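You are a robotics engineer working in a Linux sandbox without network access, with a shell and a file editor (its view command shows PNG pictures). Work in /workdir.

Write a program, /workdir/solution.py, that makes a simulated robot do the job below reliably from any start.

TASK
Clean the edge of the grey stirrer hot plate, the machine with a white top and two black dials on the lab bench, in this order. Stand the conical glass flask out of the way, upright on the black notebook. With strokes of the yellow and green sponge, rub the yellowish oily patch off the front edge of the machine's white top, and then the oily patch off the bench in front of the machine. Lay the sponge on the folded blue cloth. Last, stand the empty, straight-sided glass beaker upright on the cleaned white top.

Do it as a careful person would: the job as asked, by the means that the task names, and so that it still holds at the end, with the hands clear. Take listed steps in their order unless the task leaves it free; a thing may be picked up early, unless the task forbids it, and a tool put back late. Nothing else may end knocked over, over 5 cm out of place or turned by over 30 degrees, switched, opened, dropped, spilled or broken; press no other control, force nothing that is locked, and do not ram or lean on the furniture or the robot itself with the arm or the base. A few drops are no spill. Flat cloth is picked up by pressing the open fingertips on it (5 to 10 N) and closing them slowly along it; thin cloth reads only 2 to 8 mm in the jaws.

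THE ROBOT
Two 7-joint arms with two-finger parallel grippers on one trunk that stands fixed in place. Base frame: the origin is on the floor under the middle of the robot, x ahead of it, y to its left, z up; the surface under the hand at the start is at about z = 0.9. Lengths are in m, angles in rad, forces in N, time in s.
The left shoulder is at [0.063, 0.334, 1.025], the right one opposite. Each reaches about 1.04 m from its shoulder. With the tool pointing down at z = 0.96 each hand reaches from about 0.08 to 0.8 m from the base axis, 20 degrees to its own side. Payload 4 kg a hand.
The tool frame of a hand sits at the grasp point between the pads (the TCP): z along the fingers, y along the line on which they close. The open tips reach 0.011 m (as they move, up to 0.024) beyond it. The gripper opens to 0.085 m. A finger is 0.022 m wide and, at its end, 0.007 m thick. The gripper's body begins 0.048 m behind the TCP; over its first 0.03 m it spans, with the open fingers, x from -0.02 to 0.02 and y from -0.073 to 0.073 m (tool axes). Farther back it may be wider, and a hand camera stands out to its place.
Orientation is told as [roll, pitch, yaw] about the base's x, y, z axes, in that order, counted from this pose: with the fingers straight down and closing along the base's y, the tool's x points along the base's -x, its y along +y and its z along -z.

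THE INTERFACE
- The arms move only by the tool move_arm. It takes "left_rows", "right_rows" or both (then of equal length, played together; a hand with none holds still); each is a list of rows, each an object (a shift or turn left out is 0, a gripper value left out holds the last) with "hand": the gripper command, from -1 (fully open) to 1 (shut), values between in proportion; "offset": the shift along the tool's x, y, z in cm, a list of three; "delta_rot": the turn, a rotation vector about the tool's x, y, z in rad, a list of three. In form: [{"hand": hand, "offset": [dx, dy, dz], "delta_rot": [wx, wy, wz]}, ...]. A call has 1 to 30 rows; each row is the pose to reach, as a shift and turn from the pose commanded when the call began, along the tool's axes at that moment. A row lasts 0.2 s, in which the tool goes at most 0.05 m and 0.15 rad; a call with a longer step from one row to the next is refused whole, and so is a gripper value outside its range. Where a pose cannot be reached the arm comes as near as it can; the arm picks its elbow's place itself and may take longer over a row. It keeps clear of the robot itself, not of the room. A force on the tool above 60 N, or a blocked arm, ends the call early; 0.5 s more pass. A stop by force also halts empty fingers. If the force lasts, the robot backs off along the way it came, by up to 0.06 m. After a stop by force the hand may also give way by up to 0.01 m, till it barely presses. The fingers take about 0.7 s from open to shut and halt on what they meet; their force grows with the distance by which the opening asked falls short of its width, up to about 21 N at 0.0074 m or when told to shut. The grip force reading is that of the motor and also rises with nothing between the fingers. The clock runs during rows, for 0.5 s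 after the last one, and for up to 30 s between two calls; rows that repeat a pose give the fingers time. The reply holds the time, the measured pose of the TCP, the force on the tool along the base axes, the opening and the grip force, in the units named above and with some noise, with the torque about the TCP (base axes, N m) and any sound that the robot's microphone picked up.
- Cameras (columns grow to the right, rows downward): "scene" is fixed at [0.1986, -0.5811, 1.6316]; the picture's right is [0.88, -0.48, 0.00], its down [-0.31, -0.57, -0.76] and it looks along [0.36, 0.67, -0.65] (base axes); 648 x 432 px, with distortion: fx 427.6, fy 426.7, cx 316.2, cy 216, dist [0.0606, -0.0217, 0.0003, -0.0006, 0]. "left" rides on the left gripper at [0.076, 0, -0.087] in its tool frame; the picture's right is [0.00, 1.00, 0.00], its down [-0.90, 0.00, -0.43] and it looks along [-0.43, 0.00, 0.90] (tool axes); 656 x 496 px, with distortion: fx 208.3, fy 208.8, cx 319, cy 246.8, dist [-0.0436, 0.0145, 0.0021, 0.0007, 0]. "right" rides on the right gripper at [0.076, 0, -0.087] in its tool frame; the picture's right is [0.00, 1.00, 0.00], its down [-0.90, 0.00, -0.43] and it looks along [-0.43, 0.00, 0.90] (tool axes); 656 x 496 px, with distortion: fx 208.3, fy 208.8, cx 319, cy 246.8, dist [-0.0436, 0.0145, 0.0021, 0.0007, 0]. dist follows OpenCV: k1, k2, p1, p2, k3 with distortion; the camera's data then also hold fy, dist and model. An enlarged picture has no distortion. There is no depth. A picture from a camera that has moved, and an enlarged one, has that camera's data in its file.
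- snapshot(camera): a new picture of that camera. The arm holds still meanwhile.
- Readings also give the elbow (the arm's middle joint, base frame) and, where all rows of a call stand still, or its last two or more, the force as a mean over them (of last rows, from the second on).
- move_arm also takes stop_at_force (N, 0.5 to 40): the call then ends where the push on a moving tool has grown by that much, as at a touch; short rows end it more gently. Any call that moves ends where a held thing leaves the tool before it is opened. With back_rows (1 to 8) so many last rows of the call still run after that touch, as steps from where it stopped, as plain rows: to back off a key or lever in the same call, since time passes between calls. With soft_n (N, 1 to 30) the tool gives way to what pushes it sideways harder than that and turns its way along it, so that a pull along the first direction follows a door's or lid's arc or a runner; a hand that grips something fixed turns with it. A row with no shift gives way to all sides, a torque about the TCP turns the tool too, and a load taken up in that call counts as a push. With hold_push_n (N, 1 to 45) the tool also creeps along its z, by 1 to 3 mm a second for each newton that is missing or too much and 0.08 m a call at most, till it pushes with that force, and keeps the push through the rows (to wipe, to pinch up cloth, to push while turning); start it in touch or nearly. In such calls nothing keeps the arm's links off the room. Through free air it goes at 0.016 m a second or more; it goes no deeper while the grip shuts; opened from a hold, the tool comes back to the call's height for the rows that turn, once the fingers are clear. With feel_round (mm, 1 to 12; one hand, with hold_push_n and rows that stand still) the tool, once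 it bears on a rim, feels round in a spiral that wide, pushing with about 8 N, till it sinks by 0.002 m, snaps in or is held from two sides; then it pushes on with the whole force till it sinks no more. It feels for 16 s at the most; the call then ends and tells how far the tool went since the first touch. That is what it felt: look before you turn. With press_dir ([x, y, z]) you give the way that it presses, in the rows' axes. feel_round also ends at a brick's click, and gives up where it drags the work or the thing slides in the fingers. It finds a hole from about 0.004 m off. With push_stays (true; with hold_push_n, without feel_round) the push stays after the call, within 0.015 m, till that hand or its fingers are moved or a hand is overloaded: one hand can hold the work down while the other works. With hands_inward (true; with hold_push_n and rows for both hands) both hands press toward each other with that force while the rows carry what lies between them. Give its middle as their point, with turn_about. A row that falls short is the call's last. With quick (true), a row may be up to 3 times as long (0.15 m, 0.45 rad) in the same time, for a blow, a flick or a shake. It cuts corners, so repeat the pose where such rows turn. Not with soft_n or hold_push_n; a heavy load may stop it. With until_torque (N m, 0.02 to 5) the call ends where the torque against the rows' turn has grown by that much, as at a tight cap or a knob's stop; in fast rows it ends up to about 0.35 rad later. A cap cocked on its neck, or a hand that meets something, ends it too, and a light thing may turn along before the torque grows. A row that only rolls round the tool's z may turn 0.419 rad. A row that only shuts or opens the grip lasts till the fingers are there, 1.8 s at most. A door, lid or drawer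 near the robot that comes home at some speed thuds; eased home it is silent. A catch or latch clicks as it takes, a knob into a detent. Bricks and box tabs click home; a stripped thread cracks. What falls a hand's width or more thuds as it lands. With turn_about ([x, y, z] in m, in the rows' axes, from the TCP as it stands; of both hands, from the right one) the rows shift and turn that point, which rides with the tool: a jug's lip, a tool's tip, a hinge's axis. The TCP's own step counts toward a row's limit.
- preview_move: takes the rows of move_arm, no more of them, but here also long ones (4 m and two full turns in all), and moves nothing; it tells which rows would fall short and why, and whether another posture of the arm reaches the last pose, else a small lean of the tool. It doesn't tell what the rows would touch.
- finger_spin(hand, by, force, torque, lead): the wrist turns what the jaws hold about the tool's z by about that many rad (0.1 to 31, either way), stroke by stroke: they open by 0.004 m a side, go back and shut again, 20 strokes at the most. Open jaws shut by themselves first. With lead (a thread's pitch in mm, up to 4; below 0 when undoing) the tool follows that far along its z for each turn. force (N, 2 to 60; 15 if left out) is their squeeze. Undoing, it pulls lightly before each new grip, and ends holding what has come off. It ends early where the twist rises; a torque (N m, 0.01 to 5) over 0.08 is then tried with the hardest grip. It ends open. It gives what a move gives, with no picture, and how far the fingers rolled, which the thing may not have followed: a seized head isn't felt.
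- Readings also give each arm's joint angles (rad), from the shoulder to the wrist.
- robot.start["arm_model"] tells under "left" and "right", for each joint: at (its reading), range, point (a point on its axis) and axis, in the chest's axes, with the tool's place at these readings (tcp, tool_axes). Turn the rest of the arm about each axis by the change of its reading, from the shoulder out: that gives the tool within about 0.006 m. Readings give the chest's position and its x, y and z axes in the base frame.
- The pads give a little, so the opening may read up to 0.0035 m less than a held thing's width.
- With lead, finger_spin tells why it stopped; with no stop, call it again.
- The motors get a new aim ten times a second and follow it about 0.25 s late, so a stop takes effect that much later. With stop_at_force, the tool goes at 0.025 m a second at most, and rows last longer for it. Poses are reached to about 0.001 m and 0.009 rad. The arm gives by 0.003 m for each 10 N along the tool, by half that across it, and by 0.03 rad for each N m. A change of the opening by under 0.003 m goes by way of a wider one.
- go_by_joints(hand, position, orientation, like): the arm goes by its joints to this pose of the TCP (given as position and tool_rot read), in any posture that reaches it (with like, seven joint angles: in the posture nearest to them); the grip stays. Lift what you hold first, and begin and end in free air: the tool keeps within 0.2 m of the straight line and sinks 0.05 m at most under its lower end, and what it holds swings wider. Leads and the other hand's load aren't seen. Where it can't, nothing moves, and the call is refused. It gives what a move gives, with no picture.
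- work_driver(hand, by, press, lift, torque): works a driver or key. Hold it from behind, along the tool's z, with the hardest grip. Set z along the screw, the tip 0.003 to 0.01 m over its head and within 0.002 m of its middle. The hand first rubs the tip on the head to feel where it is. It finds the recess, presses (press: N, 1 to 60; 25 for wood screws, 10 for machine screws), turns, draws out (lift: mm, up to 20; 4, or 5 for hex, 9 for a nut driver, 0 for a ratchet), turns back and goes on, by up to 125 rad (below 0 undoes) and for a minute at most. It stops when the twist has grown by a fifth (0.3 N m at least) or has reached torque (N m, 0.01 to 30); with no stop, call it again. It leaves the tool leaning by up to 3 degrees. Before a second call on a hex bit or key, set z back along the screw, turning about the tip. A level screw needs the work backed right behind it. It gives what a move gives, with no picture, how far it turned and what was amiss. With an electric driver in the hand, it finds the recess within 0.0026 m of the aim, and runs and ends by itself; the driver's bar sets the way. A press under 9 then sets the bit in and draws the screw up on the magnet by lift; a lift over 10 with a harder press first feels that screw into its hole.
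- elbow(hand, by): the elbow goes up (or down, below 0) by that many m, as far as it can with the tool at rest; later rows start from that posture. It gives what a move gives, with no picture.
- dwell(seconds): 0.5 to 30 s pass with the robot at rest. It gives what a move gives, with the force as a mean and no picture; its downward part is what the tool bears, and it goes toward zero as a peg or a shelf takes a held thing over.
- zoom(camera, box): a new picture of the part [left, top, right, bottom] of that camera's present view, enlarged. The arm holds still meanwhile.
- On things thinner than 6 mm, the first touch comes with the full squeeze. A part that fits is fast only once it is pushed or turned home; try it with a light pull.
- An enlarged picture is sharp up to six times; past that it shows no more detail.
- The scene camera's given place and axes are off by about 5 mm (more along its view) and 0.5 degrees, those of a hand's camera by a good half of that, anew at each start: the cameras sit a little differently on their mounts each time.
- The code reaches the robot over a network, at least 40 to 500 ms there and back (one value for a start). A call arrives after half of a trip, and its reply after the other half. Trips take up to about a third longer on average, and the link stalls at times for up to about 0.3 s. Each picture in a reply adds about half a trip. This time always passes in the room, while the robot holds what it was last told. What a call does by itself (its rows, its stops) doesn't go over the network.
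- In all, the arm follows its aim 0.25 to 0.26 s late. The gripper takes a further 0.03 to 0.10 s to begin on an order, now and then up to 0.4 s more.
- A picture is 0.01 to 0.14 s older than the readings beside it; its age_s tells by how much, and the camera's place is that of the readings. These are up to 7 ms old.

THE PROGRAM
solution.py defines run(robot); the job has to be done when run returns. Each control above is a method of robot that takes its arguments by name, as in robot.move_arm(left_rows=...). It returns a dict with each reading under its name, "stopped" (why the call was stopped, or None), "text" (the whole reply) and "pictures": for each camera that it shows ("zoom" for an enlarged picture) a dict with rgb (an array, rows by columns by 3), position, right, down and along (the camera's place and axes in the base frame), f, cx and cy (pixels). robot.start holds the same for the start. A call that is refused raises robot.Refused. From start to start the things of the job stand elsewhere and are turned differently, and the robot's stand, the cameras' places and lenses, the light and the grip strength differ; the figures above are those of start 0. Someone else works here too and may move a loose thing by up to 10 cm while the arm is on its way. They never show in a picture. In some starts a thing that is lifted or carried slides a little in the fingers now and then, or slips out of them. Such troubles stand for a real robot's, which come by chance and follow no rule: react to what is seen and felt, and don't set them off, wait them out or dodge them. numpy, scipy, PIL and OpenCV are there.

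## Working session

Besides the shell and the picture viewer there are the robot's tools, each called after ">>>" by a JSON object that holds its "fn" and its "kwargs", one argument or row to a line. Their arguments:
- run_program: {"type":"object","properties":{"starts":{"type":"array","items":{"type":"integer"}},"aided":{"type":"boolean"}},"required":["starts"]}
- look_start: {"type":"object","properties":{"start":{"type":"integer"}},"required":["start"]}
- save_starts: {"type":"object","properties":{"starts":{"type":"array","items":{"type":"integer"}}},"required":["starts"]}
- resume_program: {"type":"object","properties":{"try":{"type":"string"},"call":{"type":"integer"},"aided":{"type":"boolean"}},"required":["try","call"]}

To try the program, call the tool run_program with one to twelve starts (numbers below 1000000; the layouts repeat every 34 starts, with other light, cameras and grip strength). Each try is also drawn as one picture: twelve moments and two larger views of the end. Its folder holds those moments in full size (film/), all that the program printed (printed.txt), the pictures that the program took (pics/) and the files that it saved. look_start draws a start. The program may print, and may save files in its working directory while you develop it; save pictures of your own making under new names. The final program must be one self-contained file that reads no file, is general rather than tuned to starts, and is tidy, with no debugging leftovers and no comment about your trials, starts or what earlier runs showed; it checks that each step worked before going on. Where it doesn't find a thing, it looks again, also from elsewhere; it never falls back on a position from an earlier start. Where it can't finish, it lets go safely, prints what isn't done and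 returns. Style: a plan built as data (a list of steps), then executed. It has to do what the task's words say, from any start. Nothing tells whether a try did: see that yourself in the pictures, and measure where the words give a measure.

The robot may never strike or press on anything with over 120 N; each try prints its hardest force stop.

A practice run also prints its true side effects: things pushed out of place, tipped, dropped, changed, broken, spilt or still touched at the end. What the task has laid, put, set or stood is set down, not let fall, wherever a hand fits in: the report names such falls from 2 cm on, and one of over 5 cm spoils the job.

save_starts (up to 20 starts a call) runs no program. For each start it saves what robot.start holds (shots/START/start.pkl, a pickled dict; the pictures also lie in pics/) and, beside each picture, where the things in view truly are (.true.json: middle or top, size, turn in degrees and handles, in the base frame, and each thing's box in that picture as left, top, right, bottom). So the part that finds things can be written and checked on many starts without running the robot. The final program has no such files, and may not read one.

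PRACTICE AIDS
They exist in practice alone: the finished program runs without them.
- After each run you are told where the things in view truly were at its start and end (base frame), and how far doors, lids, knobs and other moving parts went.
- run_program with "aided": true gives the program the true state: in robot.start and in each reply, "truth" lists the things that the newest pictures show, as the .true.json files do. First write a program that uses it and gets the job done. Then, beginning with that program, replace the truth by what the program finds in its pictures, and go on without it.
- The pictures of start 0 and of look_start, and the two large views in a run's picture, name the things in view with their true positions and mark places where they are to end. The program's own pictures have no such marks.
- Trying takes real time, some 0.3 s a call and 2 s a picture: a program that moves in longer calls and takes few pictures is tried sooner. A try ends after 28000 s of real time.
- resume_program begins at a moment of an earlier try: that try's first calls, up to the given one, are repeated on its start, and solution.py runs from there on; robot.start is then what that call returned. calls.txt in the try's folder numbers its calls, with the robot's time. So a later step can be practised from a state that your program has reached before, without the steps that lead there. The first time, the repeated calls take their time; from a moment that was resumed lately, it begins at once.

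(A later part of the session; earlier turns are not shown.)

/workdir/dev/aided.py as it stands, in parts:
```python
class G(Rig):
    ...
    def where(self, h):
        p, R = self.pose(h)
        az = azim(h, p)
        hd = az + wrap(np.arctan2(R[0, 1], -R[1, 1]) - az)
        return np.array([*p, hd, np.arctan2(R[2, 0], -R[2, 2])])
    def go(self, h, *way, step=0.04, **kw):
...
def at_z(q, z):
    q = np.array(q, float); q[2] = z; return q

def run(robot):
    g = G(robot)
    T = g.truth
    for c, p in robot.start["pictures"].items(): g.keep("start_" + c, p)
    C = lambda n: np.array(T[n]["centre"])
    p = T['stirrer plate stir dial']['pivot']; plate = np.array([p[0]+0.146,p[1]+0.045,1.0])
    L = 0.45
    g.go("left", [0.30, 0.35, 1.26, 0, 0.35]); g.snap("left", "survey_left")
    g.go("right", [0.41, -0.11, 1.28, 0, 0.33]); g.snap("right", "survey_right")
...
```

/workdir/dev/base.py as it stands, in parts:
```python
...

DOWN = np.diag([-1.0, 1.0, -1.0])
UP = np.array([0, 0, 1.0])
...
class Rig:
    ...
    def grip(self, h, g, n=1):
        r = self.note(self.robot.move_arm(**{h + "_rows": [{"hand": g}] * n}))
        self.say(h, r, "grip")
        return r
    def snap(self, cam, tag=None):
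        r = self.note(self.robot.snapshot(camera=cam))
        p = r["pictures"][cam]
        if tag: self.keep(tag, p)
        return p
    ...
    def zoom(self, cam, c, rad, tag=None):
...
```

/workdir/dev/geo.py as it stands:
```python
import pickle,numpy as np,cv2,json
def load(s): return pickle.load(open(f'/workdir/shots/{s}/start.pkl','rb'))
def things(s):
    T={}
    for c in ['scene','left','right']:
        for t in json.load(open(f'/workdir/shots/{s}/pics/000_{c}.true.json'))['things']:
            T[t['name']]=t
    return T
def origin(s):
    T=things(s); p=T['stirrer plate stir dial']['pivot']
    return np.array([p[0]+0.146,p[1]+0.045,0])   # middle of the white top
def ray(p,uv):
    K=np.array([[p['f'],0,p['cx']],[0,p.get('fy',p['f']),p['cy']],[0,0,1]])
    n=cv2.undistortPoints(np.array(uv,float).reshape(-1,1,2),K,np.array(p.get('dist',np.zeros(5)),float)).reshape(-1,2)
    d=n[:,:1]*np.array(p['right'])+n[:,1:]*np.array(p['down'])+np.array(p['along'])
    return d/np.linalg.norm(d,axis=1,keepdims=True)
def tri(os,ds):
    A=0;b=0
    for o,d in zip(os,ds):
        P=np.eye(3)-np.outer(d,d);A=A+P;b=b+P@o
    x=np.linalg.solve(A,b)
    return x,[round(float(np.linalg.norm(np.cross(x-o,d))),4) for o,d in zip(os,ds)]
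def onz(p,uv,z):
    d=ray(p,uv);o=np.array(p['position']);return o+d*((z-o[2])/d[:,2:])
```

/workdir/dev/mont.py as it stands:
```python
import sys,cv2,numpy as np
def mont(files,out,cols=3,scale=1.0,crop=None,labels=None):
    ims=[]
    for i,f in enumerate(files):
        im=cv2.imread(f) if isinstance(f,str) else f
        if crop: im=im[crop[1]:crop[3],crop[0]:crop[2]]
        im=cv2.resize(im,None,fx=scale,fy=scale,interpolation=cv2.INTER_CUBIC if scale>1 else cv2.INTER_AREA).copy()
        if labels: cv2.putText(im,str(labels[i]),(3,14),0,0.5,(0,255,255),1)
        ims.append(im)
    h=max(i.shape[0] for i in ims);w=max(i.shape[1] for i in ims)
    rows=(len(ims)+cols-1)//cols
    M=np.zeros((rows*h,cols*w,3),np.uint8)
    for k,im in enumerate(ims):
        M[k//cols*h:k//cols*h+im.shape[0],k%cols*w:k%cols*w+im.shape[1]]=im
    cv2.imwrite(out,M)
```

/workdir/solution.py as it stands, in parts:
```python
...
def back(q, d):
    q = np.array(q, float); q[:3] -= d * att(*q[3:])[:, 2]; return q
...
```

>>> {"fn": "run_program", "kwargs": {
  "starts": [0,1,2,3],
  "aided": true
}}

```text
start 0: the program ran to its end; ended at 235 s after 129 calls; force stops 0; side effects: beaker tipped; beaker was dropped, not set down; picture: runs/005_start0/film.png
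truly, at the start (base frame, m): conical flask middle [0.596, 0.156, 1.072], turned 4.0 degrees; notebook middle [0.47, -0.21, 0.906], turned 90.0 degrees; sponge middle [0.401, 0.008, 0.916]; folded cleaning cloth middle [0.69, -0.06, 0.91], turned 90.0 degrees; lab beaker middle [0.34, 0.346, 0.947], turned 90.0 degrees; stirrer plate heat dial middle [0.471, 0.215, 0.95], turned to 270.0 degrees (shut 270.0, open 0.0); stirrer plate stir dial middle [0.471, 0.125, 0.95], turned to 0.0 degrees (shut 0.0, open 180.0); lab balance side door middle [0.568, 0.339, 1.091], slid to 0.0 (shut 0.0, open 0.108); lab balance tare button middle [0.423, 0.378, 0.951], slid to -0.0 (shut 0.0, open 0.002); stirring rod middle [0.318, -0.25, 0.903], turned -87.0 degrees; stirrer plate middle [0.612, 0.17, 0.95], turned -90.0 degrees; measuring cylinder middle [0.668, -0.22, 1.025], turned -90.0 degrees; balance pan middle [0.568, 0.44, 0.993], turned 90.0 degrees; lab balance middle [0.543, 0.44, 1.055], turned -90.0 degrees
truly, at the end (base frame, m): conical flask middle [0.47, -0.211, 0.985], turned -21.0 degrees; notebook middle [0.47, -0.21, 0.906], turned 90.0 degrees; sponge middle [0.692, -0.059, 0.936]; folded cleaning cloth middle [0.69, -0.06, 0.91], turned 90.0 degrees; plate top [0.628, 0.17, 1.0], turned -90.0 degrees; lab balance side door middle [0.568, 0.339, 1.091], slid to 0.0 (shut 0.0, open 0.108); stirrer plate heat dial middle [0.471, 0.215, 0.95], turned to 270.0 degrees (shut 270.0, open 0.0); measuring cylinder middle [0.668, -0.22, 1.025], turned -90.0 degrees; stirring rod middle [0.318, -0.25, 0.903], turned -87.0 degrees; lab balance tare button middle [0.423, 0.378, 0.951], slid to -0.0 (shut 0.0, open 0.002); stirrer plate stir dial middle [0.471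, 0.125, 0.95], turned to 0.0 degrees (shut 0.0, open 180.0); balance pan middle [0.568, 0.44, 0.993], turned 90.0 degrees; lab balance middle [0.543, 0.44, 1.055], turned -90.0 degrees; stirrer plate middle [0.612, 0.17, 0.95], turned -90.0 degrees; test tube rack middle [0.478, -0.44, 0.937], turned -90.0 degrees; funnel middle [0.678, -0.37, 0.962], turned -90.0 degrees
truly, parts that move: stirrer plate heat dial turns from 270 (shut) to 0 (open) degrees: 270 at the start, 270 to 270 on the way, 270 at the end; stirrer plate stir dial turns from 0 (shut) to 180 (open) degrees: 0 at the start, 0 to 0 on the way, 0 at the end; lab balance side door slides from 0 (shut) to 108 (open) mm: 0 at the start, 0 to 0 on the way, 0 at the end; lab balance tare button slides from 0 (shut) to 2 (open) mm: -0 at the start, -0 to -0 on the way, -0 at the end; right lab bench gas tap turns from 0 (shut) to 88 (open) degrees: 0 at the start, 0 to 0 on the way, 0 at the end; top lab bench drawer slides from 0 (shut) to 525 (open) mm: 0 at the start, 0 to 0 on the way, 0 at the end; second lab bench drawer slides from 0 (shut) to 525 (open) mm: 0 at the start, 0 to 0 on the way, 0 at the end; socket switch turns from -7 (shut) to 7 (open) degrees: -7 at the start, -7 to -7 on the way, -7 at the end
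 its own']
      ! ["left hand out of reach, approached as far as the arm can: row 1 (row 1: the arm would meet the robot's body; short by 0.018 m and 0.0 rad)"]
153.9 left [0.628 0.17  1.095] [-0.0199, 0.3442, 1.1303] [0.002, 0.353, 3.14] F [0.4, -0.3, 0.8] T [0.0, -0.01, 0.01] w 0.0848 0.0 None
      ! ['taken']
160.7 left [0.0376 0.3287 1.1241] [0.0383, 0.3295, 1.1247] [0.002, 0.349, 3.122] F [-0.4, 1.4, -0.2] T [-0.01, -0.01, -0.01] w 0.0848 0.2 None
167.4 left [0.0951 0.3133 1.1178] [0.0943, 0.313, 1.1176] [-0.007, 0.351, 3.084] F [0.6, 0.4, 0.1] T [0.01, -0.01, -0.01] w 0.0848 0.0 None
174.0 left [0.1526 0.2978 1.1116] [0.1532, 0.2972, 1.1127] [0.005, 0.352, 3.063] F [0.2, 0.0, 0.1] T [-0.01, -0.01, 0.01] w 0.0848 0.1 None
180.6 left [0.2101 0.2824 1.1053] [0.2096, 0.2831, 1.1051] [-0.004, 0.355, 3.042] F [0.3, 0.0, 0.2] T [-0.02, -0.02, -0.01] w 0.0848 0.1 None
187.4 left [0.2676 0.2669 1.0991] [0.2676, 0.266, 1.0994] [0.004, 0.351, 3.014] F [-0.2, -0.2, -0.3] T [0.02, 0.01, 0.01] w 0.0848 0.1 None
194.0 left [0.3251 0.2514 1.0929] [0.324, 0.251, 1.0923] [-0.005, 0.353, 2.992] F [-0.1, 0.0, -0.1] T [0.0, 0.03, 0.01] w 0.0848 0.1 None
200.6 left [0.3826 0.236  1.0866] [0.3838, 0.236, 1.0872] [0.004, 0.349, 2.967] F [-0.4, 0.3, -0.3] T [-0.03, -0.01, -0.01] w 0.0848 0.1 None
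207.2 left [0.4401 0.2205 1.0804] [0.4406, 0.2204, 1.0812] [0.004, 0.349, 2.943] F [-0.6, -0.8, 0.4] T [0.03, 0.0, 0.0] w 0.0852 0.0 None
214.0 left [0.4977 0.205  1.0741] [0.4971, 0.2052, 1.0738] [-0.005, 0.351, 2.913] F [0.2, 0.2, -0.4] T [-0.01, 0.03, 0.02] w 0.0847 0.1 None
220.7 left [0.5552 0.1896 1.0679] [0.5553, 0.188, 1.0684] [0.0, 0.353, 2.885] F [0.2, 0.0, 0.4] T [0.01, 0.01, -0.04] w 0.0847 0.0 None
227.3 left [0.6127 0.1741 1.0617] [0.6129, 0.1757, 1.0616] [0.002, 0.351, 2.869] F [-0.4, -0.1, 0.7] T [0.01, -0.01, 0.06] w 0.0847 0.1 None
229.5 left [0.628 0.17  1.06 ] [0.6278, 0.1694, 1.0595] [0.001, 0.349, 2.859] F [0.4, 0.6, -0.9] T [0.0, 0.02, -0.02] w 0.0847 0.1 None
230.3 left grip [0.6276, 0.1695, 1.0597] [0.001, 0.349, 2.859] F [0.8, -0.7, -0.5] T [0.01, 0.01, 0.0] w 0.0847 0.0 None
232.3 left [0.6013 0.1771 1.1349] [0.6018, 0.1782, 1.1344] [0.001, 0.349, 2.859] F [-0.2, 0.2, -0.8] T [-0.01, 0.01, 0.02] w 0.0852 0.1 None
      ! ['taken']
      ! ['2.64 times; it has an f, cx and cy of its own']
235.1 left [0.35 0.25 1.26] [0.3484, 0.2479, 1.2594] [-0.007, 0.351, 3.136] F [0.1, 0.2, 0.2] T [0.01, 0.02, 0.03] w 0.0852 0.1 None
      ! ['taken']
      ! ['taken']

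start 1: the program ran to its end; ended at 177 s after 111 calls; force stops 0; side effects: none; picture: runs/005_start1/film.png
truly, at the start (base frame, m): conical flask middle [0.608, 0.07, 1.072], turned 90.0 degrees; notebook middle [0.44, -0.306, 0.906], turned -171.0 degrees; sponge middle [0.516, -0.117, 0.916]; folded cleaning cloth middle [0.69, -0.16, 0.91], turned 90.0 degrees; lab beaker middle [0.336, 0.161, 0.947], turned -16.0 degrees; plate top [0.628, 0.07, 1.0], turned -90.0 degrees; lab balance side door middle [0.568, 0.239, 1.091], slid to 0.0 (shut 0.0, open 0.108); stirrer plate heat dial middle [0.471, 0.115, 0.95], turned to 270.0 degrees (shut 270.0, open 0.0); stirrer plate stir dial middle [0.471, 0.025, 0.95], turned to 0.0 degrees (shut 0.0, open 180.0); lab balance tare button middle [0.423, 0.278, 0.951], slid to -0.0 (shut 0.0, open 0.002); stirring rod middle [0.318, -0.35, 0.903], turned -87.0 degrees; stirrer plate middle [0.613, 0.07, 0.95], turned -90.0 degrees; balance pan middle [0.568, 0.34, 0.993], turned 90.0 degrees; lab balance middle [0.543, 0.34, 1.055], turned -90.0 degrees; measuring cylinder middle [0.668, -0.32, 1.025], turned -90.0 degrees
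truly, at the end (base frame, m): conical flask middle [0.44, -0.307, 0.985], turned 49.0 degrees; notebook middle [0.44, -0.306, 0.906], turned -171.0 degrees; sponge middle [0.692, -0.159, 0.936]; folded cleaning cloth middle [0.69, -0.16, 0.91], turned 90.0 degrees; lab beaker middle [0.629, 0.07, 1.047], turned -41.0 degrees; plate top [0.628, 0.07, 1.0], turned -90.0 degrees; lab balance side door middle [0.568, 0.239, 1.091], slid to 0.0 (shut 0.0, open 0.108); stirrer plate stir dial middle [0.471, 0.025, 0.95], turned to 0.0 degrees (shut 0.0, open 180.0); lab balance tare button middle [0.423, 0.278, 0.951], slid to -0.0 (shut 0.0, open 0.002); stirrer plate heat dial middle [0.471, 0.115, 0.95], turned to 270.0 degrees (shut 270.0, open 0.0); balance pan middle [0.568, 0.34, 0.993], turned 90.0 degrees; lab balance middle [0.543, 0.34, 1.055], turned -90.0 degrees; stirrer plate middle [0.613, 0.07, 0.95], turned -90.0 degrees; measuring cylinder middle [0.668, -0.32, 1.025], turned -90.0 degrees; stirring rod middle [0.318, -0.35, 0.903], turned -87.0 degrees
truly, parts that move: lab balance side door slides from 0 (shut) to 108 (open) mm: 0 at the start, 0 to 0 on the way, 0 at the end; stirrer plate heat dial turns from 270 (shut) to 0 (open) degrees: 270 at the start, 270 to 270 on the way, 270 at the end; stirrer plate stir dial turns from 0 (shut) to 180 (open) degrees: 0 at the start, 0 to 0 on the way, 0 at the end; lab balance tare button slides from 0 (shut) to 2 (open) mm: -0 at the start, -0 to -0 on the way, -0 at the end; right lab bench gas tap turns from 0 (shut) to 88 (open) degrees: 0 at the start, 0 to 0 on the way, 0 at the end; top lab bench drawer slides from 0 (shut) to 525 (open) mm: 0 at the start, 0 to 0 on the way, 0 at the end; second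 lab bench drawer slides from 0 (shut) to 525 (open) mm: 0 at the start, 0 to 0 on the way, 0 at the end; socket switch turns from -7 (shut) to 7 (open) degrees: -7 at the start, -7 to -7 on the way, -7 at the end
ght grip [0.6901, -0.16, 0.9569] [0.001, 0.45, -2.871] F [-0.1, 0.3, -0.3] T [-0.01, -0.01, -0.06] w 0.085 0.0 None
144.0 right [ 0.5643 -0.1949  1.11  ] [0.5644, -0.1943, 1.1094] [0.001, 0.452, -2.871] F [0.1, -0.7, -0.9] T [0.04, 0.04, 0.0] w 0.085 0.1 None
      ! ['taken']
146.3 right [ 0.42 -0.12  1.2 ] [0.42, -0.1202, 1.2006] [-0.002, 0.445, -2.939] F [-0.4, -0.6, -0.1] T [0.01, 0.0, 0.0] w 0.085 0.1 None
      ! ['taken']
BEAKER
      ! ['taken']
      * lab beaker [0.366, 0.111, 0.947] 0 -16.0
149.6 left [0.3086 0.161  1.0501] [0.3083, 0.1604, 1.051] [0.0, 0.351, 3.136] F [-0.6, 0.0, 0.1] T [-0.04, 0.0, 0.01] w 0.0852 0.0 None
      * lab beaker [0.385, 0.082, 0.947] 0 -16.0
      ! ['taken']
      ! ['2.83 times; it has an f, cx and cy of its own']
152.8 left [0.3576 0.082  1.0501] [0.3583, 0.0829, 1.049] [0.0, 0.351, -3.138] F [0.1, 0.1, -0.5] T [-0.02, 0.0, -0.04] w 0.0852 0.1 None
      ! ['taken']
      ! ['2.78 times; it has an f, cx and cy of its own']
157.3 left [0.385 0.082 0.975] [0.3843, 0.0819, 0.9753] [0.0, 0.351, -3.138] F [0.1, 0.3, -0.1] T [0.01, 0.0, -0.02] w 0.0852 0.1 None
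      ! ['taken']
159.5 left grip [0.3843, 0.0818, 0.9754] [0.0, 0.351, -3.138] F [0.4, -1.1, -0.3] T [0.03, 0.0, 0.01] w 0.0678 42.9 None
      * lab beaker [0.386, 0.083, 1.067] 0 -16.0
162.1 left [0.385 0.082 1.095] [0.3852, 0.0822, 1.0945] [-0.002, 0.344, -3.14] F [0.5, 0.2, -1.6] T [-0.02, 0.03, -0.03] w 0.0678 43.2 None
      ! ['taken']
      * lab beaker [0.63, 0.07, 1.069] 0 -41.0
165.3 left [0.628 0.07  1.095] [0.6288, 0.0698, 1.0966] [0.0, 0.351, 2.702] F [0.5, 0.0, 0.2] T [0.01, 0.03, -0.04] w 0.0678 43.2 None
      ! ['taken']
      * lab beaker [0.629, 0.07, 1.047] 0 -41.0
169.0 left [0.628 0.07  1.06 ] [0.6279, 0.0698, 1.0754] [0.0, 0.351, 2.702] F [0.4, 0.2, 0.5] T [0.01, 0.0, 0.02] w 0.0678 43.2 stopped in row 13 (left hand): the force on the tool changed by as much as was asked; the commanded pose now lies on the row's line, as far along as the tool got
170.1 left grip [0.6279, 0.0698, 1.0753] [0.0, 0.351, 2.702] F [-0.2, -0.2, 0.3] T [0.02, 0.0, -0.02] w 0.0851 0.0 None
172.4 left [0.603  0.0815 1.1504] [0.6036, 0.0807, 1.1509] [0.0, 0.351, 2.702] F [0.1, 0.0, -0.2] T [0.0, 0.0, 0.0] w 0.0851 0.0 None
      ! ['taken']
      ! ['3.04 times; it has an f, cx and cy of its own']
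175.9 left [0.35 0.25 1.26] [0.3495, 0.2495, 1.2597] [0.005, 0.354, -3.14] F [-0.3, 0.8, 0.7] T [0.0, 0.01, -0.02] w 0.0851 0.2 None
      ! ['taken']
      ! ['taken']

start 2: the program ran to its end; ended at 158 s after 108 calls; force stops 0; side effects: none; picture: runs/005_start2/film.png
truly, at the start (base frame, m): conical flask middle [0.545, 0.107, 1.072], turned -120.0 degrees; notebook middle [0.424, -0.219, 0.906], turned 12.0 degrees; sponge middle [0.357, -0.007, 0.916]; folded cleaning cloth middle [0.711, -0.096, 0.915], turned 89.0 degrees; lab beaker middle [0.342, 0.217, 0.947], turned -110.0 degrees; lab balance side door middle [0.518, 0.289, 1.091], slid to 0.0 (shut 0.0, open 0.108); stirrer plate heat dial middle [0.421, 0.165, 0.95], turned to 270.0 degrees (shut 270.0, open 0.0); stirrer plate stir dial middle [0.421, 0.075, 0.95], turned to 0.0 degrees (shut 0.0, open 180.0); lab balance tare button middle [0.373, 0.328, 0.951], slid to -0.0 (shut 0.0, open 0.002); stirrer plate middle [0.563, 0.12, 0.95], turned -90.0 degrees; measuring cylinder middle [0.618, -0.27, 1.025], turned -90.0 degrees; stirring rod middle [0.268, -0.3, 0.903], turned -87.0 degrees; balance pan middle [0.518, 0.39, 0.993], turned 90.0 degrees; lab balance middle [0.493, 0.39, 1.055], turned -90.0 degrees
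truly, at the end (base frame, m): conical flask middle [0.426, -0.219, 0.985], turned -145.0 degrees; notebook middle [0.424, -0.219, 0.906], turned 12.0 degrees; sponge middle [0.711, -0.093, 0.937]; folded cleaning cloth middle [0.711, -0.096, 0.915], turned 89.0 degrees; lab beaker middle [0.577, 0.122, 1.047], turned -132.0 degrees; plate top [0.578, 0.12, 1.0], turned -90.0 degrees; lab balance side door middle [0.518, 0.289, 1.091], slid to 0.0 (shut 0.0, open 0.108); stirrer plate stir dial middle [0.421, 0.075, 0.95], turned to 0.0 degrees (shut 0.0, open 180.0); lab balance tare button middle [0.373, 0.328, 0.951], slid to -0.0 (shut 0.0, open 0.002); measuring cylinder middle [0.618, -0.27, 1.025], turned -90.0 degrees; stirrer plate heat dial middle [0.421, 0.165, 0.95], turned to 270.0 degrees (shut 270.0, open 0.0); balance pan middle [0.518, 0.39, 0.993], turned 90.0 degrees; lab balance middle [0.493, 0.39, 1.055], turned -90.0 degrees; stirrer plate middle [0.563, 0.12, 0.95], turned -90.0 degrees; stirring rod middle [0.268, -0.3, 0.903], turned -87.0 degrees; test tube middle [0.817, -0.221, 1.299], turned 158.0 degrees
truly, parts that move: lab balance side door slides from 0 (shut) to 108 (open) mm: 0 at the start, 0 to 0 on the way, 0 at the end; stirrer plate heat dial turns from 270 (shut) to 0 (open) degrees: 270 at the start, 270 to 270 on the way, 270 at the end; stirrer plate stir dial turns from 0 (shut) to 180 (open) degrees: 0 at the start, 0 to 0 on the way, 0 at the end; lab balance tare button slides from 0 (shut) to 2 (open) mm: -0 at the start, -0 to -0 on the way, -0 at the end; right lab bench gas tap turns from 0 (shut) to 88 (open) degrees: 0 at the start, 0 to 0 on the way, 0 at the end; socket switch turns from -7 (shut) to 7 (open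) degrees: -7 at the start, -7 to -7 on the way, -7 at the end; second socket switch turns from -7 (shut) to 7 (open) degrees: 7 at the start, 7 to 7 on the way, 7 at the end
n the tool changed by as much as was asked; the commanded pose now lies on the row's line, as far along as the tool got
      * sponge [0.711, -0.093, 0.937] None None
128.9 right grip [0.7112, -0.0931, 0.957] [-0.001, 0.45, -2.792] F [-0.2, 0.5, -0.6] T [0.0, 0.02, 0.0] w 0.0853 0.0 None
      * test tube [0.817, -0.251, 1.299] 92 158.0
131.5 right [ 0.5885 -0.141   1.11  ] [0.5897, -0.1406, 1.1112] [0.005, 0.45, -2.789] F [0.0, -1.2, 0.2] T [0.0, -0.01, -0.01] w 0.0853 0.0 None
      ! ['taken']
      * test tube [0.817, -0.221, 1.299] 92 158.0
133.6 right [ 0.42 -0.12  1.2 ] [0.42, -0.1211, 1.1993] [-0.004, 0.451, -2.944] F [0.2, -0.3, -0.1] T [0.02, -0.02, -0.03] w 0.0853 0.0 None
      ! ['taken']
BEAKER
      ! ['taken']
136.4 left [0.3146 0.217  1.0501] [0.3133, 0.2168, 1.0504] [0.0, 0.351, 3.142] F [0.7, -1.1, -0.3] T [0.01, 0.0, 0.01] w 0.0853 0.1 None
      ! ['taken']
      ! ['2.81 times; it has an f, cx and cy of its own']
140.8 left [0.342 0.217 0.975] [0.3425, 0.2167, 0.9746] [0.002, 0.351, -3.142] F [-0.5, -0.6, -0.7] T [0.02, 0.02, -0.04] w 0.0853 0.0 None
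      ! ['taken']
142.5 left grip [0.3425, 0.2168, 0.9751] [0.002, 0.351, -3.142] F [-0.1, 0.6, -1.0] T [-0.03, -0.02, -0.01] w 0.071 35.3 None
      * lab beaker [0.342, 0.218, 1.066] 0 -110.0
144.9 left [0.342 0.217 1.095] [0.3426, 0.2172, 1.0936] [0.002, 0.351, -3.142] F [-0.4, -1.8, -0.5] T [-0.02, -0.01, -0.04] w 0.071 35.8 None
      ! ['taken']
      * lab beaker [0.578, 0.122, 1.066] 0 -133.0
148.3 left [0.578 0.12  1.095] [0.5792, 0.1205, 1.0934] [-0.005, 0.347, 2.747] F [0.4, 0.1, -0.8] T [-0.03, 0.0, 0.0] w 0.071 36.3 None
      ! ['taken']
      * lab beaker [0.577, 0.122, 1.048] 0 -133.0
151.6 left [0.578 0.12  1.06 ] [0.5776, 0.1202, 1.0753] [0.004, 0.348, 2.751] F [-0.4, 1.0, 0.5] T [0.03, -0.02, -0.01] w 0.071 35.7 stopped in row 12 (left hand): the force on the tool changed by as much as was asked; the commanded pose now lies on the row's line, as far along as the tool got
152.6 left grip [0.5776, 0.1202, 1.0753] [0.004, 0.348, 2.751] F [-1.1, 0.1, 0.6] T [0.01, -0.01, 0.01] w 0.0851 0.1 None
154.7 left [0.5524 0.1306 1.1505] [0.552, 0.13, 1.1515] [-0.004, 0.347, 2.749] F [0.0, 0.3, 0.1] T [-0.01, -0.01, 0.01] w 0.0851 0.1 None
      ! ['taken']
      ! ['3.06 times; it has an f, cx and cy of its own']
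157.3 left [0.35 0.25 1.26] [0.3505, 0.2503, 1.2602] [0.005, 0.351, 3.137] F [0.3, 0.0, -0.2] T [0.01, -0.01, -0.02] w 0.0851 0.1 None
      ! ['taken']
      ! ['taken']

start 3: the program ran to its end; ended at 235 s after 123 calls; force stops 0; side effects: none; picture: runs/005_start3/film.png
truly, at the start (base frame, m): conical flask middle [0.619, 0.167, 1.072], turned 144.0 degrees; notebook middle [0.47, -0.21, 0.906], turned 90.0 degrees; sponge middle [0.557, -0.006, 0.916]; folded cleaning cloth middle [0.748, -0.047, 0.91], turned -85.0 degrees; lab beaker middle [0.34, 0.346, 0.947], turned 90.0 degrees; plate top [0.628, 0.17, 1.0], turned -90.0 degrees; stirrer plate heat dial middle [0.471, 0.215, 0.95], turned to 270.0 degrees (shut 270.0, open 0.0); stirrer plate stir dial middle [0.471, 0.125, 0.95], turned to 0.0 degrees (shut 0.0, open 180.0); lab balance side door middle [0.568, 0.339, 1.091], slid to 0.0 (shut 0.0, open 0.108); lab balance tare button middle [0.423, 0.378, 0.951], slid to -0.0 (shut 0.0, open 0.002); stirring rod middle [0.318, -0.25, 0.903], turned -87.0 degrees; stirrer plate middle [0.612, 0.17, 0.95], turned -90.0 degrees; measuring cylinder middle [0.668, -0.22, 1.025], turned -90.0 degrees; balance pan middle [0.568, 0.44, 0.993], turned 90.0 degrees; lab balance middle [0.543, 0.44, 1.055], turned -90.0 degrees
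truly, at the end (base frame, m): conical flask middle [0.472, -0.211, 0.985], turned 119.0 degrees; notebook middle [0.47, -0.21, 0.906], turned 90.0 degrees; sponge middle [0.553, -0.016, 0.916]; folded cleaning cloth middle [0.748, -0.047, 0.91], turned -85.0 degrees; lab beaker middle [0.627, 0.169, 1.047], turned 74.0 degrees; plate top [0.628, 0.17, 1.0], turned -90.0 degrees; lab balance side door middle [0.568, 0.339, 1.091], slid to 0.0 (shut 0.0, open 0.108); measuring cylinder middle [0.668, -0.22, 1.025], turned -90.0 degrees; stirrer plate heat dial middle [0.471, 0.215, 0.95], turned to 270.0 degrees (shut 270.0, open 0.0); stirring rod middle [0.318, -0.25, 0.903], turned -87.0 degrees; lab balance tare button middle [0.423, 0.378, 0.951], slid to -0.0 (shut 0.0, open 0.002); stirrer plate stir dial middle [0.472, 0.125, 0.95], turned to 0.0 degrees (shut 0.0, open 180.0); balance pan middle [0.568, 0.44, 0.993], turned 90.0 degrees; lab balance middle [0.543, 0.44, 1.055], turned -90.0 degrees; stirrer plate middle [0.613, 0.17, 0.95], turned -90.0 degrees; test tube rack middle [0.478, -0.44, 0.937], turned -90.0 degrees
truly, parts that move: stirrer plate heat dial turns from 270 (shut) to 0 (open) degrees: 270 at the start, 270 to 270 on the way, 270 at the end; stirrer plate stir dial turns from 0 (shut) to 180 (open) degrees: 0 at the start, 0 to 0 on the way, 0 at the end; lab balance side door slides from 0 (shut) to 108 (open) mm: 0 at the start, 0 to 0 on the way, 0 at the end; lab balance tare button slides from 0 (shut) to 2 (open) mm: -0 at the start, -0 to -0 on the way, -0 at the end; right lab bench gas tap turns from 0 (shut) to 88 (open) degrees: 0 at the start, 0 to 0 on the way, 0 at the end; socket switch turns from -7 (shut) to 7 (open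) degrees: -7 at the start, -7 to -7 on the way, -7 at the end; second socket switch turns from -7 (shut) to 7 (open) degrees: 7 at the start, 7 to 7 on the way, 7 at the end
 on the tool changed by as much as was asked; the commanded pose now lies on the row's line, as far along as the tool got
195.5 right grip [0.7478, -0.0469, 0.9461] [0.005, 0.45, -2.742] F [0.4, 0.6, -0.4] T [0.0, -0.02, 0.01] w 0.0852 0.1 None
      * test tube [0.867, -0.201, 1.299] 92 158.0
198.7 right [ 0.6276 -0.0974  1.11  ] [0.6279, -0.0964, 1.1099] [-0.002, 0.452, -2.747] F [-0.3, 0.1, 0.3] T [-0.04, -0.03, 0.0] w 0.0852 0.0 None
      * test tube [0.867, -0.171, 1.299] 92 158.0
      ! ['taken']
      * test tube rack [0.478, -0.44, 0.937] 0 -90.0
201.7 right [ 0.42 -0.12  1.2 ] [0.42, -0.1186, 1.1971] [-0.002, 0.455, -2.945] F [0.6, -0.5, 0.1] T [0.01, 0.01, 0.01] w 0.0852 0.0 None
      ! ['taken']
BEAKER
      ! ['taken']
205.4 left [0.3126 0.346  1.0501] [0.3123, 0.3437, 1.0511] [-0.002, 0.352, -3.142] F [0.0, -0.3, 0.1] T [0.01, -0.03, -0.02] w 0.0855 0.1 None
      ! ['taken']
      ! ['2.81 times; it has an f, cx and cy of its own']
211.1 left [0.34  0.346 0.975] [0.3402, 0.3486, 0.9738] [-0.002, 0.351, -3.142] F [0.9, -0.5, 0.4] T [0.02, 0.02, 0.02] w 0.0855 0.0 None
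      ! ['taken']
213.8 left grip [0.3403, 0.3484, 0.9744] [0.002, 0.347, -3.14] F [-0.3, 0.7, 0.4] T [0.05, -0.02, 0.0] w 0.074 27.8 None
      * lab beaker [0.339, 0.345, 1.068] 0 90.0
216.7 left [0.34  0.346 1.095] [0.3402, 0.3452, 1.0944] [0.001, 0.349, -3.14] F [-0.5, 0.7, -0.7] T [0.01, 0.01, 0.0] w 0.074 27.2 None
      ! ['taken']
      * lab beaker [0.627, 0.171, 1.069] 0 74.0
221.7 left [0.628 0.17  1.095] [0.6281, 0.1711, 1.0953] [0.002, 0.351, 2.858] F [-0.5, -0.6, -0.7] T [-0.02, 0.01, -0.02] w 0.074 27.2 None
      ! ['taken']
      * lab beaker [0.627, 0.169, 1.048] 0 74.0
225.8 left [0.628 0.17  1.06 ] [0.6271, 0.1689, 1.0745] [-0.003, 0.354, 2.857] F [0.1, 1.0, -0.4] T [0.02, 0.05, 0.0] w 0.074 27.0 stopped in row 13 (left hand): the force on the tool changed by as much as was asked; the commanded pose now lies on the row's line, as far along as the tool got
227.2 left grip [0.6271, 0.1689, 1.0744] [-0.003, 0.354, 2.857] F [-0.6, -0.1, 0.2] T [-0.01, 0.03, -0.03] w 0.0851 0.1 None
229.5 left [0.6005 0.1767 1.1494] [0.6011, 0.1768, 1.1491] [-0.003, 0.354, 2.857] F [0.3, 0.1, -0.1] T [0.0, -0.02, 0.02] w 0.0851 0.2 None
      ! ['taken']
      ! ['2.90 times; it has an f, cx and cy of its own']
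233.8 left [0.35 0.25 1.26] [0.3479, 0.2519, 1.2612] [0.004, 0.349, -3.136] F [0.2, -0.3, 0.1] T [0.02, -0.01, 0.0] w 0.0851 0.1 None
      ! ['taken']
      ! ['taken']
```

```bash
cd /workdir; f(){ grep -v "taken'\|times; it\|test tube" runs/$1/printed.txt | sed 's/T \[[^]]*\]//; s/the force on the tool changed.*/TOUCH/'; }; f 005_start0 | sed -n '/BEAKER/,$p' | head -16 | cut -c1-330; echo; f 005_start3 | sed -n '/SPONGE/,$p' | head -14| cut -c1-300; echo;  f 005_start1 | sed -n '/SPONGE/,$p' | head -18| cut -c1-200
```

```text
BEAKER
136.4 left [0.3126 0.346  1.0501] [0.3138, 0.345, 1.05] [0.003, 0.353, 3.14] F [0.3, 0.4, -0.7]  w 0.0854 0.0 None
140.6 left [0.34  0.346 0.975] [0.339, 0.347, 0.9752] [-0.002, 0.345, 3.138] F [0.2, -0.3, 0.4]  w 0.0854 0.0 None
142.5 left grip [0.339, 0.347, 0.9752] [-0.002, 0.347, -3.137] F [0.0, 0.0, -0.7]  w 0.0733 21.0 None
      * lab beaker [0.047, 0.22, 0.115] 6 134.0
      ! ['heard: thud']
144.9 left [0.34  0.346 1.095] [0.3395, 0.3459, 1.0941] [-0.01, 0.349, 3.134] F [-0.2, 0.9, -0.2]  w 0.0 16.6 stopped in row 9 (left hand): the held thing left the tool; the commanded pose is now the measured one
      * lab beaker [-0.057, 0.209, 0.103] 120 75.0
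      * lab beaker [-0.143, 0.357, 0.035] 89 -103.0
      ! ['heard: thud']
146.7 left grip [0.3395, 0.3459, 1.094] [-0.01, 0.349, 3.134] F [0.0, -0.3, -0.1]  w 0.0849 0.1 None
      * lab beaker [-0.13, 0.419, 0.034] 89 83.0
      ! ["left hand out of reach, approached as far as the arm can: row 10 (row 10: the arm would meet the robot's body; short by 0.033 m and 0.0 rad)"]
150.6 left [-0.1704  0.357   1.0501] [-0.0201, 0.3512, 1.1314] [0.004, 0.351, 3.14] F [0.3, 0.2, -0.1]  w 0.0849 0.0 None
      * lab beaker [-0.128, 0.424, 0.034] 89 81.0
      * lab beaker [-0.128, 0.428, 0.034] 89 81.0

SPONGE
44.6 right [ 0.4186 -0.2275  1.13  ] [0.419, -0.2283, 1.13] [0.005, 0.651, -2.847] F [0.0, 0.2, -0.6]  w 0.085 0.1 None
48.4 right [0.5226 0.0206 1.018 ] [0.5211, 0.0217, 1.0177] [0.004, 0.449, 2.487] F [0.5, -0.2, 0.5]  w 0.085 0.1 None
51.6 right [ 0.557 -0.006  0.928] [0.5508, 0.0064, 0.9548] [-0.119, 0.438, 2.478] F [-17.7, -0.1, 33.6]  w 0.085 0.3 None
      * stirrer plate heat dial [0.471, 0.21, 0.961] None None
      * stirrer plate stir dial [0.471, 0.12, 0.952] None None
      * stirrer plate [0.613, 0.165, 0.957] 6 -90.0
58.2 right grip [0.5557, 0.0103, 0.9621] [-0.122, 0.433, 2.461] F [-8.5, 6.9, 41.0]  w 0.0542 11.2 None
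      * stirrer plate heat dial [0.471, 0.205, 0.97] None None
      * stirrer plate stir dial [0.472, 0.116, 0.954] None None
      * stirrer plate [0.613, 0.16, 0.962] 10 -90.0
60.1 right grip [0.5578, 0.007, 0.9617] [-0.124, 0.436, 2.447] F [-6.1, 3.5, 41.2]  w 0.0442 9.7 None
      * stirrer plate heat dial [0.471, 0.215, 0.95] None None
      * stirrer plate stir dial [0.472, 0.125, 0.95] None None

SPONGE
36.8 right [ 0.3858 -0.3088  1.13  ] [0.3861, -0.3088, 1.1297] [-0.003, 0.651, -3.072] F [-0.3, -0.6, -0.6]  w 0.0853 0.0 None
40.7 right [ 0.4973 -0.0777  1.018 ] [0.4969, -0.0785, 1.0166] [-0.002, 0.456, 2.016] F [0.2, -0.7, 0.1]  w 0.0853 0.0 None
43.3 right [ 0.516 -0.117  0.928] [0.5142, -0.1159, 0.9279] [0.007, 0.449, 2.019] F [0.5, -0.4, -0.4]  w 0.0853 0.0 None
45.5 right grip [0.515, -0.1164, 0.9289] [0.0, 0.448, 2.016] F [-0.5, 0.7, 3.0]  w 0.0527 6.0 None
46.6 right grip [0.515, -0.1154, 0.9303] [-0.002, 0.442, 2.016] F [0.8, 0.5, 4.6]  w 0.0412 8.9 None
48.5 right grip [0.5148, -0.1155, 0.9316] [-0.005, 0.449, 2.014] F [-0.4, 0.3, 6.5]  w 0.0318 12.4 None
      * sponge [0.519, -0.12, 1.066] None None
51.0 right [ 0.516 -0.117  1.09 ] [0.5183, -0.1173, 1.0864] [0.007, 0.447, 2.016] F [0.6, 0.1, -1.4]  w 0.0318 9.6 None
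WIPE plate
      * sponge [0.491, -0.002, 1.089] None None
55.6 right [ 0.4882 -0.0036  1.11  ] [0.4878, -0.0039, 1.1102] [0.002, 0.449, -2.485] F [0.9, 0.9, 0.0]  w 0.0318 10.1 None
      * sponge [0.586, 0.074, 1.027] None None
58.6 right [0.583 0.07  1.048] [0.5836, 0.0719, 1.0479] [0.001, 0.452, -2.484] F [0.0, -0.1, -0.3]  w 0.0318 10.4 None
      * sponge [0.586, 0.072, 1.017] None None
60.9 right [0.583 0.07  1.026] [0.5827, 0.0697, 1.0359] [0.002, 0.452, -2.475] F [-0.5, -0.8, 2.2]  w 0.0318 10.6 stopped in row 7 (right hand): TOUCH
      * sponge [0.585, 0.077, 1.016] None None
66.5 right [0.5827 0.0697 1.0359] [0.5816, 0.0731, 1.0313] [-0.007, 0.457, -2.475] F [0.0, 3.0, 5.5]  w 0.0321 11.4 None
```

```bash
cd /workdir; grep -n "" runs/005_start0/calls.txt | awk '$2>135 && $2<146'; python3 - <<'E'
s=open('dev/base.py').read()
s=s.replace('DOWN = np.diag','''import builtins
def print(*a):
    t = " ".join(map(str, a))
    if "taken'" in t or "times; it" in t or "test tube" in t: return
    with open("log.txt", "a") as f: f.write(t + "\\n")
DOWN = np.diag''',1)
open('dev/base.py','w').write(s)
a=open('dev/aided.py').read()
open('dev/g.py','w').write(a[:a.index('def run(')])
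open('dev/aided_run.py','w').write(a[a.index('def run('):])
E
cat dev/base.py dev/g.py > solution.py; cat >> solution.py <<'E'
def run(robot):
    g = G(robot)
    g.snap("left", "a")
    q = g.where("left")
    for k in range(1, 13):
        r = g.go("left", at_z(q, q[2] + 0.01 * k), step=0.01)
        p = g.snap("left"); cv2.imwrite(f"s{k}.png", p["rgb"][..., ::-1])
        print(g.truth["lab beaker"])
        if r["stopped"]: break
E
```

```text
91:91 136.4 s move_arm
92:92 136.5 s snapshot
93:93 136.7 s zoom
94:94 140.6 s move_arm
95:95 140.7 s snapshot
96:96 142.5 s move_arm
97:97 144.9 s move_arm
98:98 145.0 s snapshot
```

>>> {"fn": "resume_program", "kwargs": {
  "try": "005_start0",
  "call": 96,
  "aided": true
}}

```text
start 0: the program ran to its end; ended at 149 s after 9 calls; force stops 0; side effects: beaker is still touched; picture: runs/006_start0/film.png
truly, at the start (base frame, m): conical flask middle [0.596, 0.156, 1.072], turned 4.0 degrees; notebook middle [0.47, -0.21, 0.906], turned 90.0 degrees; sponge middle [0.401, 0.008, 0.916]; folded cleaning cloth middle [0.69, -0.06, 0.91], turned 90.0 degrees; lab beaker middle [0.34, 0.346, 0.947], turned 90.0 degrees; stirrer plate heat dial middle [0.471, 0.215, 0.95], turned to 270.0 degrees (shut 270.0, open 0.0); stirrer plate stir dial middle [0.471, 0.125, 0.95], turned to 0.0 degrees (shut 0.0, open 180.0); lab balance side door middle [0.568, 0.339, 1.091], slid to 0.0 (shut 0.0, open 0.108); lab balance tare button middle [0.423, 0.378, 0.951], slid to -0.0 (shut 0.0, open 0.002); stirring rod middle [0.318, -0.25, 0.903], turned -87.0 degrees; stirrer plate middle [0.612, 0.17, 0.95], turned -90.0 degrees; measuring cylinder middle [0.668, -0.22, 1.025], turned -90.0 degrees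; balance pan middle [0.568, 0.44, 0.993], turned 90.0 degrees; lab balance middle [0.543, 0.44, 1.055], turned -90.0 degrees
truly, at the end (base frame, m): conical flask middle [0.47, -0.211, 0.985], turned -21.0 degrees; notebook middle [0.47, -0.21, 0.906], turned 90.0 degrees; sponge middle [0.692, -0.059, 0.936]; folded cleaning cloth middle [0.69, -0.06, 0.91], turned 90.0 degrees; lab beaker middle [0.34, 0.312, 0.948], turned 84.0 degrees; plate top [0.628, 0.17, 1.0], turned -90.0 degrees; lab balance tare button middle [0.423, 0.378, 0.951], slid to -0.0 (shut 0.0, open 0.002); stirrer plate heat dial middle [0.471, 0.215, 0.95], turned to 270.0 degrees (shut 270.0, open 0.0); lab balance side door middle [0.568, 0.339, 1.091], slid to 0.0 (shut 0.0, open 0.108); balance pan middle [0.568, 0.44, 0.993], turned 90.0 degrees; stirrer plate stir dial middle [0.471, 0.125, 0.95], turned to 0.0 degrees (shut 0.0, open 180.0); lab balance middle [0.543, 0.44, 1.055], turned -90.0 degrees; stirrer plate middle [0.612, 0.17, 0.95], turned -90.0 degrees; top lab bench drawer middle [0.567, 0.292, 0.776], slid to 0.0 (shut 0.0, open 0.525); measuring cylinder middle [0.668, -0.22, 1.025], turned -90.0 degrees; stirring rod middle [0.318, -0.25, 0.903], turned -87.0 degrees
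truly, parts that move: stirrer plate heat dial turns from 270 (shut) to 0 (open) degrees: 270 at the start, 270 to 270 on the way, 270 at the end; stirrer plate stir dial turns from 0 (shut) to 180 (open) degrees: 0 at the start, 0 to 0 on the way, 0 at the end; lab balance side door slides from 0 (shut) to 108 (open) mm: 0 at the start, 0 to 0 on the way, 0 at the end; lab balance tare button slides from 0 (shut) to 2 (open) mm: -0 at the start, -0 to -0 on the way, -0 at the end; right lab bench gas tap turns from 0 (shut) to 88 (open) degrees: 0 at the start, 0 to 0 on the way, 0 at the end; socket switch turns from -7 (shut) to 7 (open) degrees: -7 at the start, -7 to -7 on the way, -7 at the end; top lab bench drawer slides from 0 (shut) to 525 (open) mm: 0 at the start, 0 to 0 on the way, 0 at the end; second lab bench drawer slides from 0 (shut) to 525 (open) mm: 0 at the start, 0 to 0 on the way, 0 at the end
```

```bash
cd /workdir; d=$(ls -d runs/006*); cut -c1-220 $d/log.txt; cd dev; python3 -c "
from mont import *
import glob
F=sorted(glob.glob('../$d/s*.png'),key=lambda f:(len(f),f))
mont(F[:6],'m1.png',3,0.7)"
```

```text
      * lab beaker [0.34, 0.347, 0.957] 0 90.0
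143.8 left [0.339  0.3471 0.9854] [0.3392, 0.3466, 0.9852] [-0.002, 0.348, -3.137] F [1.4, -0.5, -1.6] T [-0.02, 0.03, -0.01] w 0.0735 20.6 None
{'name': 'lab beaker', 'centre': [0.34, 0.347, 0.957], 'size': [0.075, 0.071, 0.095], 'yaw': 90.0, 'tilt': 0, 'foot_top_z': [0.91, 1.005]}
      * lab beaker [0.339, 0.347, 0.968] 0 90.0
145.2 left [0.339  0.3471 0.9954] [0.3383, 0.3471, 0.9961] [-0.002, 0.348, -3.137] F [0.2, 0.3, -0.9] T [-0.01, -0.01, -0.02] w 0.0735 20.9 None
{'name': 'lab beaker', 'centre': [0.339, 0.347, 0.968], 'size': [0.075, 0.071, 0.095], 'yaw': 90.0, 'tilt': 0, 'foot_top_z': [0.921, 1.016]}
      * lab beaker [0.339, 0.346, 0.976] 1 86.0
146.4 left [0.339  0.3471 1.0054] [0.3395, 0.3463, 1.0054] [-0.002, 0.348, -3.137] F [0.7, 0.0, -2.1] T [0.0, 0.0, -0.03] w 0.0735 20.3 None
{'name': 'lab beaker', 'centre': [0.339, 0.346, 0.976], 'size': [0.075, 0.071, 0.095], 'yaw': 86.0, 'tilt': 1, 'foot_top_z': [0.927, 1.024]}
      * lab beaker [0.34, 0.312, 0.948] 2 84.0
148.5 left [0.339  0.3471 1.0154] [0.3389, 0.3475, 1.0155] [0.007, 0.348, -3.133] F [0.3, 0.2, 2.4] T [-0.02, -0.09, 0.0] w 0.0045 18.6 stopped in row 3 (left hand): the held thing left the tool; the commanded pose is no
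{'name': 'lab beaker', 'centre': [0.34, 0.312, 0.948], 'size': [0.075, 0.071, 0.095], 'yaw': 84.0, 'tilt': 2, 'foot_top_z': [0.899, 0.998]}
```

```bash
cd /workdir; cat dev/base.py dev/g.py > solution.py; cat >> solution.py <<'E'
def run(robot):
    g = G(robot)
    g.snap("left", "a")
    bk = g.truth["lab beaker"]["centre"]
    q = np.array([bk[0], bk[1], 0.972, -0.7, 0.3])
    g.go("left", back(q, 0.08))
    g.go("left", q, step=0.005, stop_at_force=4)
    g.grip("left", 1 - 2 * 0.060 / 0.085)
    cv2.imwrite("s0.png", g.zoom("scene", q[:3], 0.08, "z")["rgb"][..., ::-1])
    r = g.go("left", at_z(q, 1.09), step=0.008)
    p = g.snap("left"); cv2.imwrite(f"s1.png", p["rgb"][..., ::-1])
    print(g.truth["lab beaker"])
E
```

```text
(no output)
```

>>> {"fn": "resume_program", "kwargs": {
  "try": "005_start0",
  "call": 93,
  "aided": true
}}

```text
start 0: the program ran to its end; ended at 148 s after 8 calls; force stops 0; side effects: beaker is still touched; picture: runs/007_start0/film.png
truly, at the start (base frame, m): conical flask middle [0.596, 0.156, 1.072], turned 4.0 degrees; notebook middle [0.47, -0.21, 0.906], turned 90.0 degrees; sponge middle [0.401, 0.008, 0.916]; folded cleaning cloth middle [0.69, -0.06, 0.91], turned 90.0 degrees; lab beaker middle [0.34, 0.346, 0.947], turned 90.0 degrees; stirrer plate heat dial middle [0.471, 0.215, 0.95], turned to 270.0 degrees (shut 270.0, open 0.0); stirrer plate stir dial middle [0.471, 0.125, 0.95], turned to 0.0 degrees (shut 0.0, open 180.0); lab balance side door middle [0.568, 0.339, 1.091], slid to 0.0 (shut 0.0, open 0.108); lab balance tare button middle [0.423, 0.378, 0.951], slid to -0.0 (shut 0.0, open 0.002); stirring rod middle [0.318, -0.25, 0.903], turned -87.0 degrees; stirrer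 plate middle [0.612, 0.17, 0.95], turned -90.0 degrees; measuring cylinder middle [0.668, -0.22, 1.025], turned -90.0 degrees; balance pan middle [0.568, 0.44, 0.993], turned 90.0 degrees; lab balance middle [0.543, 0.44, 1.055], turned -90.0 degrees
truly, at the end (base frame, m): conical flask middle [0.47, -0.211, 0.985], turned -21.0 degrees; notebook middle [0.47, -0.21, 0.906], turned 90.0 degrees; sponge middle [0.692, -0.059, 0.936]; folded cleaning cloth middle [0.69, -0.06, 0.91], turned 90.0 degrees; lab beaker middle [0.339, 0.345, 1.026], turned 95.0 degrees; plate top [0.628, 0.17, 1.0], turned -90.0 degrees; lab balance tare button middle [0.423, 0.378, 0.951], slid to -0.0 (shut 0.0, open 0.002); lab balance side door middle [0.568, 0.339, 1.091], slid to 0.0 (shut 0.0, open 0.108); stirrer plate heat dial middle [0.471, 0.215, 0.95], turned to 270.0 degrees (shut 270.0, open 0.0); balance pan middle [0.568, 0.44, 0.993], turned 90.0 degrees; lab balance middle [0.543, 0.44, 1.055], turned -90.0 degrees; stirrer plate stir dial middle [0.471, 0.125, 0.95], turned to 0.0 degrees (shut 0.0, open 180.0); measuring cylinder middle [0.668, -0.22, 1.025], turned -90.0 degrees; stirring rod middle [0.318, -0.25, 0.903], turned -87.0 degrees; stirrer plate middle [0.612, 0.17, 0.95], turned -90.0 degrees; top lab bench drawer middle [0.567, 0.292, 0.776], slid to 0.0 (shut 0.0, open 0.525)
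truly, parts that move: stirrer plate heat dial turns from 270 (shut) to 0 (open) degrees: 270 at the start, 270 to 270 on the way, 270 at the end; stirrer plate stir dial turns from 0 (shut) to 180 (open) degrees: 0 at the start, 0 to 0 on the way, 0 at the end; lab balance side door slides from 0 (shut) to 108 (open) mm: 0 at the start, 0 to 0 on the way, 0 at the end; lab balance tare button slides from 0 (shut) to 2 (open) mm: -0 at the start, -0 to -0 on the way, -0 at the end; right lab bench gas tap turns from 0 (shut) to 88 (open) degrees: 0 at the start, 0 to 0 on the way, 0 at the end; socket switch turns from -7 (shut) to 7 (open) degrees: -7 at the start, -7 to -7 on the way, -7 at the end; top lab bench drawer slides from 0 (shut) to 525 (open) mm: 0 at the start, 0 to 0 on the way, 0 at the end; second lab bench drawer slides from 0 (shut) to 525 (open) mm: 0 at the start, 0 to 0 on the way, 0 at the end
```

```bash
cd /workdir; d=$(ls -d runs/007*); cut -c1-220 $d/log.txt
```

```text
138.9 left [0.3219 0.3612 1.0484] [0.3203, 0.3621, 1.0492] [-0.002, 0.298, 2.445] F [0.7, 0.0, -0.7] T [-0.02, 0.06, -0.02] w 0.0854 0.1 None
142.9 left [0.34  0.346 0.972] [0.3396, 0.3459, 0.9717] [0.002, 0.297, 2.443] F [-0.1, 0.3, 0.2] T [0.01, 0.01, 0.01] w 0.0854 0.0 None
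144.2 left grip [0.3396, 0.346, 0.9719] [0.0, 0.297, 2.443] F [-0.1, 0.4, -0.2] T [-0.03, -0.01, 0.0] w 0.0688 17.4 None
      * lab beaker [0.34, 0.345, 1.026] 6 95.0
148.3 left [0.34  0.346 1.09 ] [0.3401, 0.346, 1.0895] [-0.001, 0.297, 2.442] F [-0.3, -0.3, -1.3] T [-0.01, -0.01, 0.02] w 0.0682 21.0 None
{'name': 'lab beaker', 'centre': [0.339, 0.345, 1.026], 'size': [0.075, 0.071, 0.095], 'yaw': 95.0, 'tilt': 6, 'foot_top_z': [0.974, 1.078]}
```

```bash
cd /workdir/dev; cat >> geo.py <<'E'
import glob
def rec(f):
    p,T,now=pickle.load(open(f,'rb'))
    p['rgb']=cv2.imdecode(p['rgb'],1)
    return p,T,now
def recs(run,tag):
    return sorted(glob.glob(f'/workdir/runs/{run}/x_[0-9][0-9][0-9]_{tag}.pkl'))
E
python3 -c "
from mont import *; from geo import *
I=[];L=[]
for r in ['005_start0','005_start1','005_start2']:
  for t in ['plate0','plate1','plate2','bench0','bench1','bench3']:
    I.append(rec(recs(r,t+'_zoom')[0])[0]['rgb'][...,::-1]);L.append(r[4:]+t)
mont(I,'m1.png',6,0.5,labels=L)"
```

```text
(no output)
```

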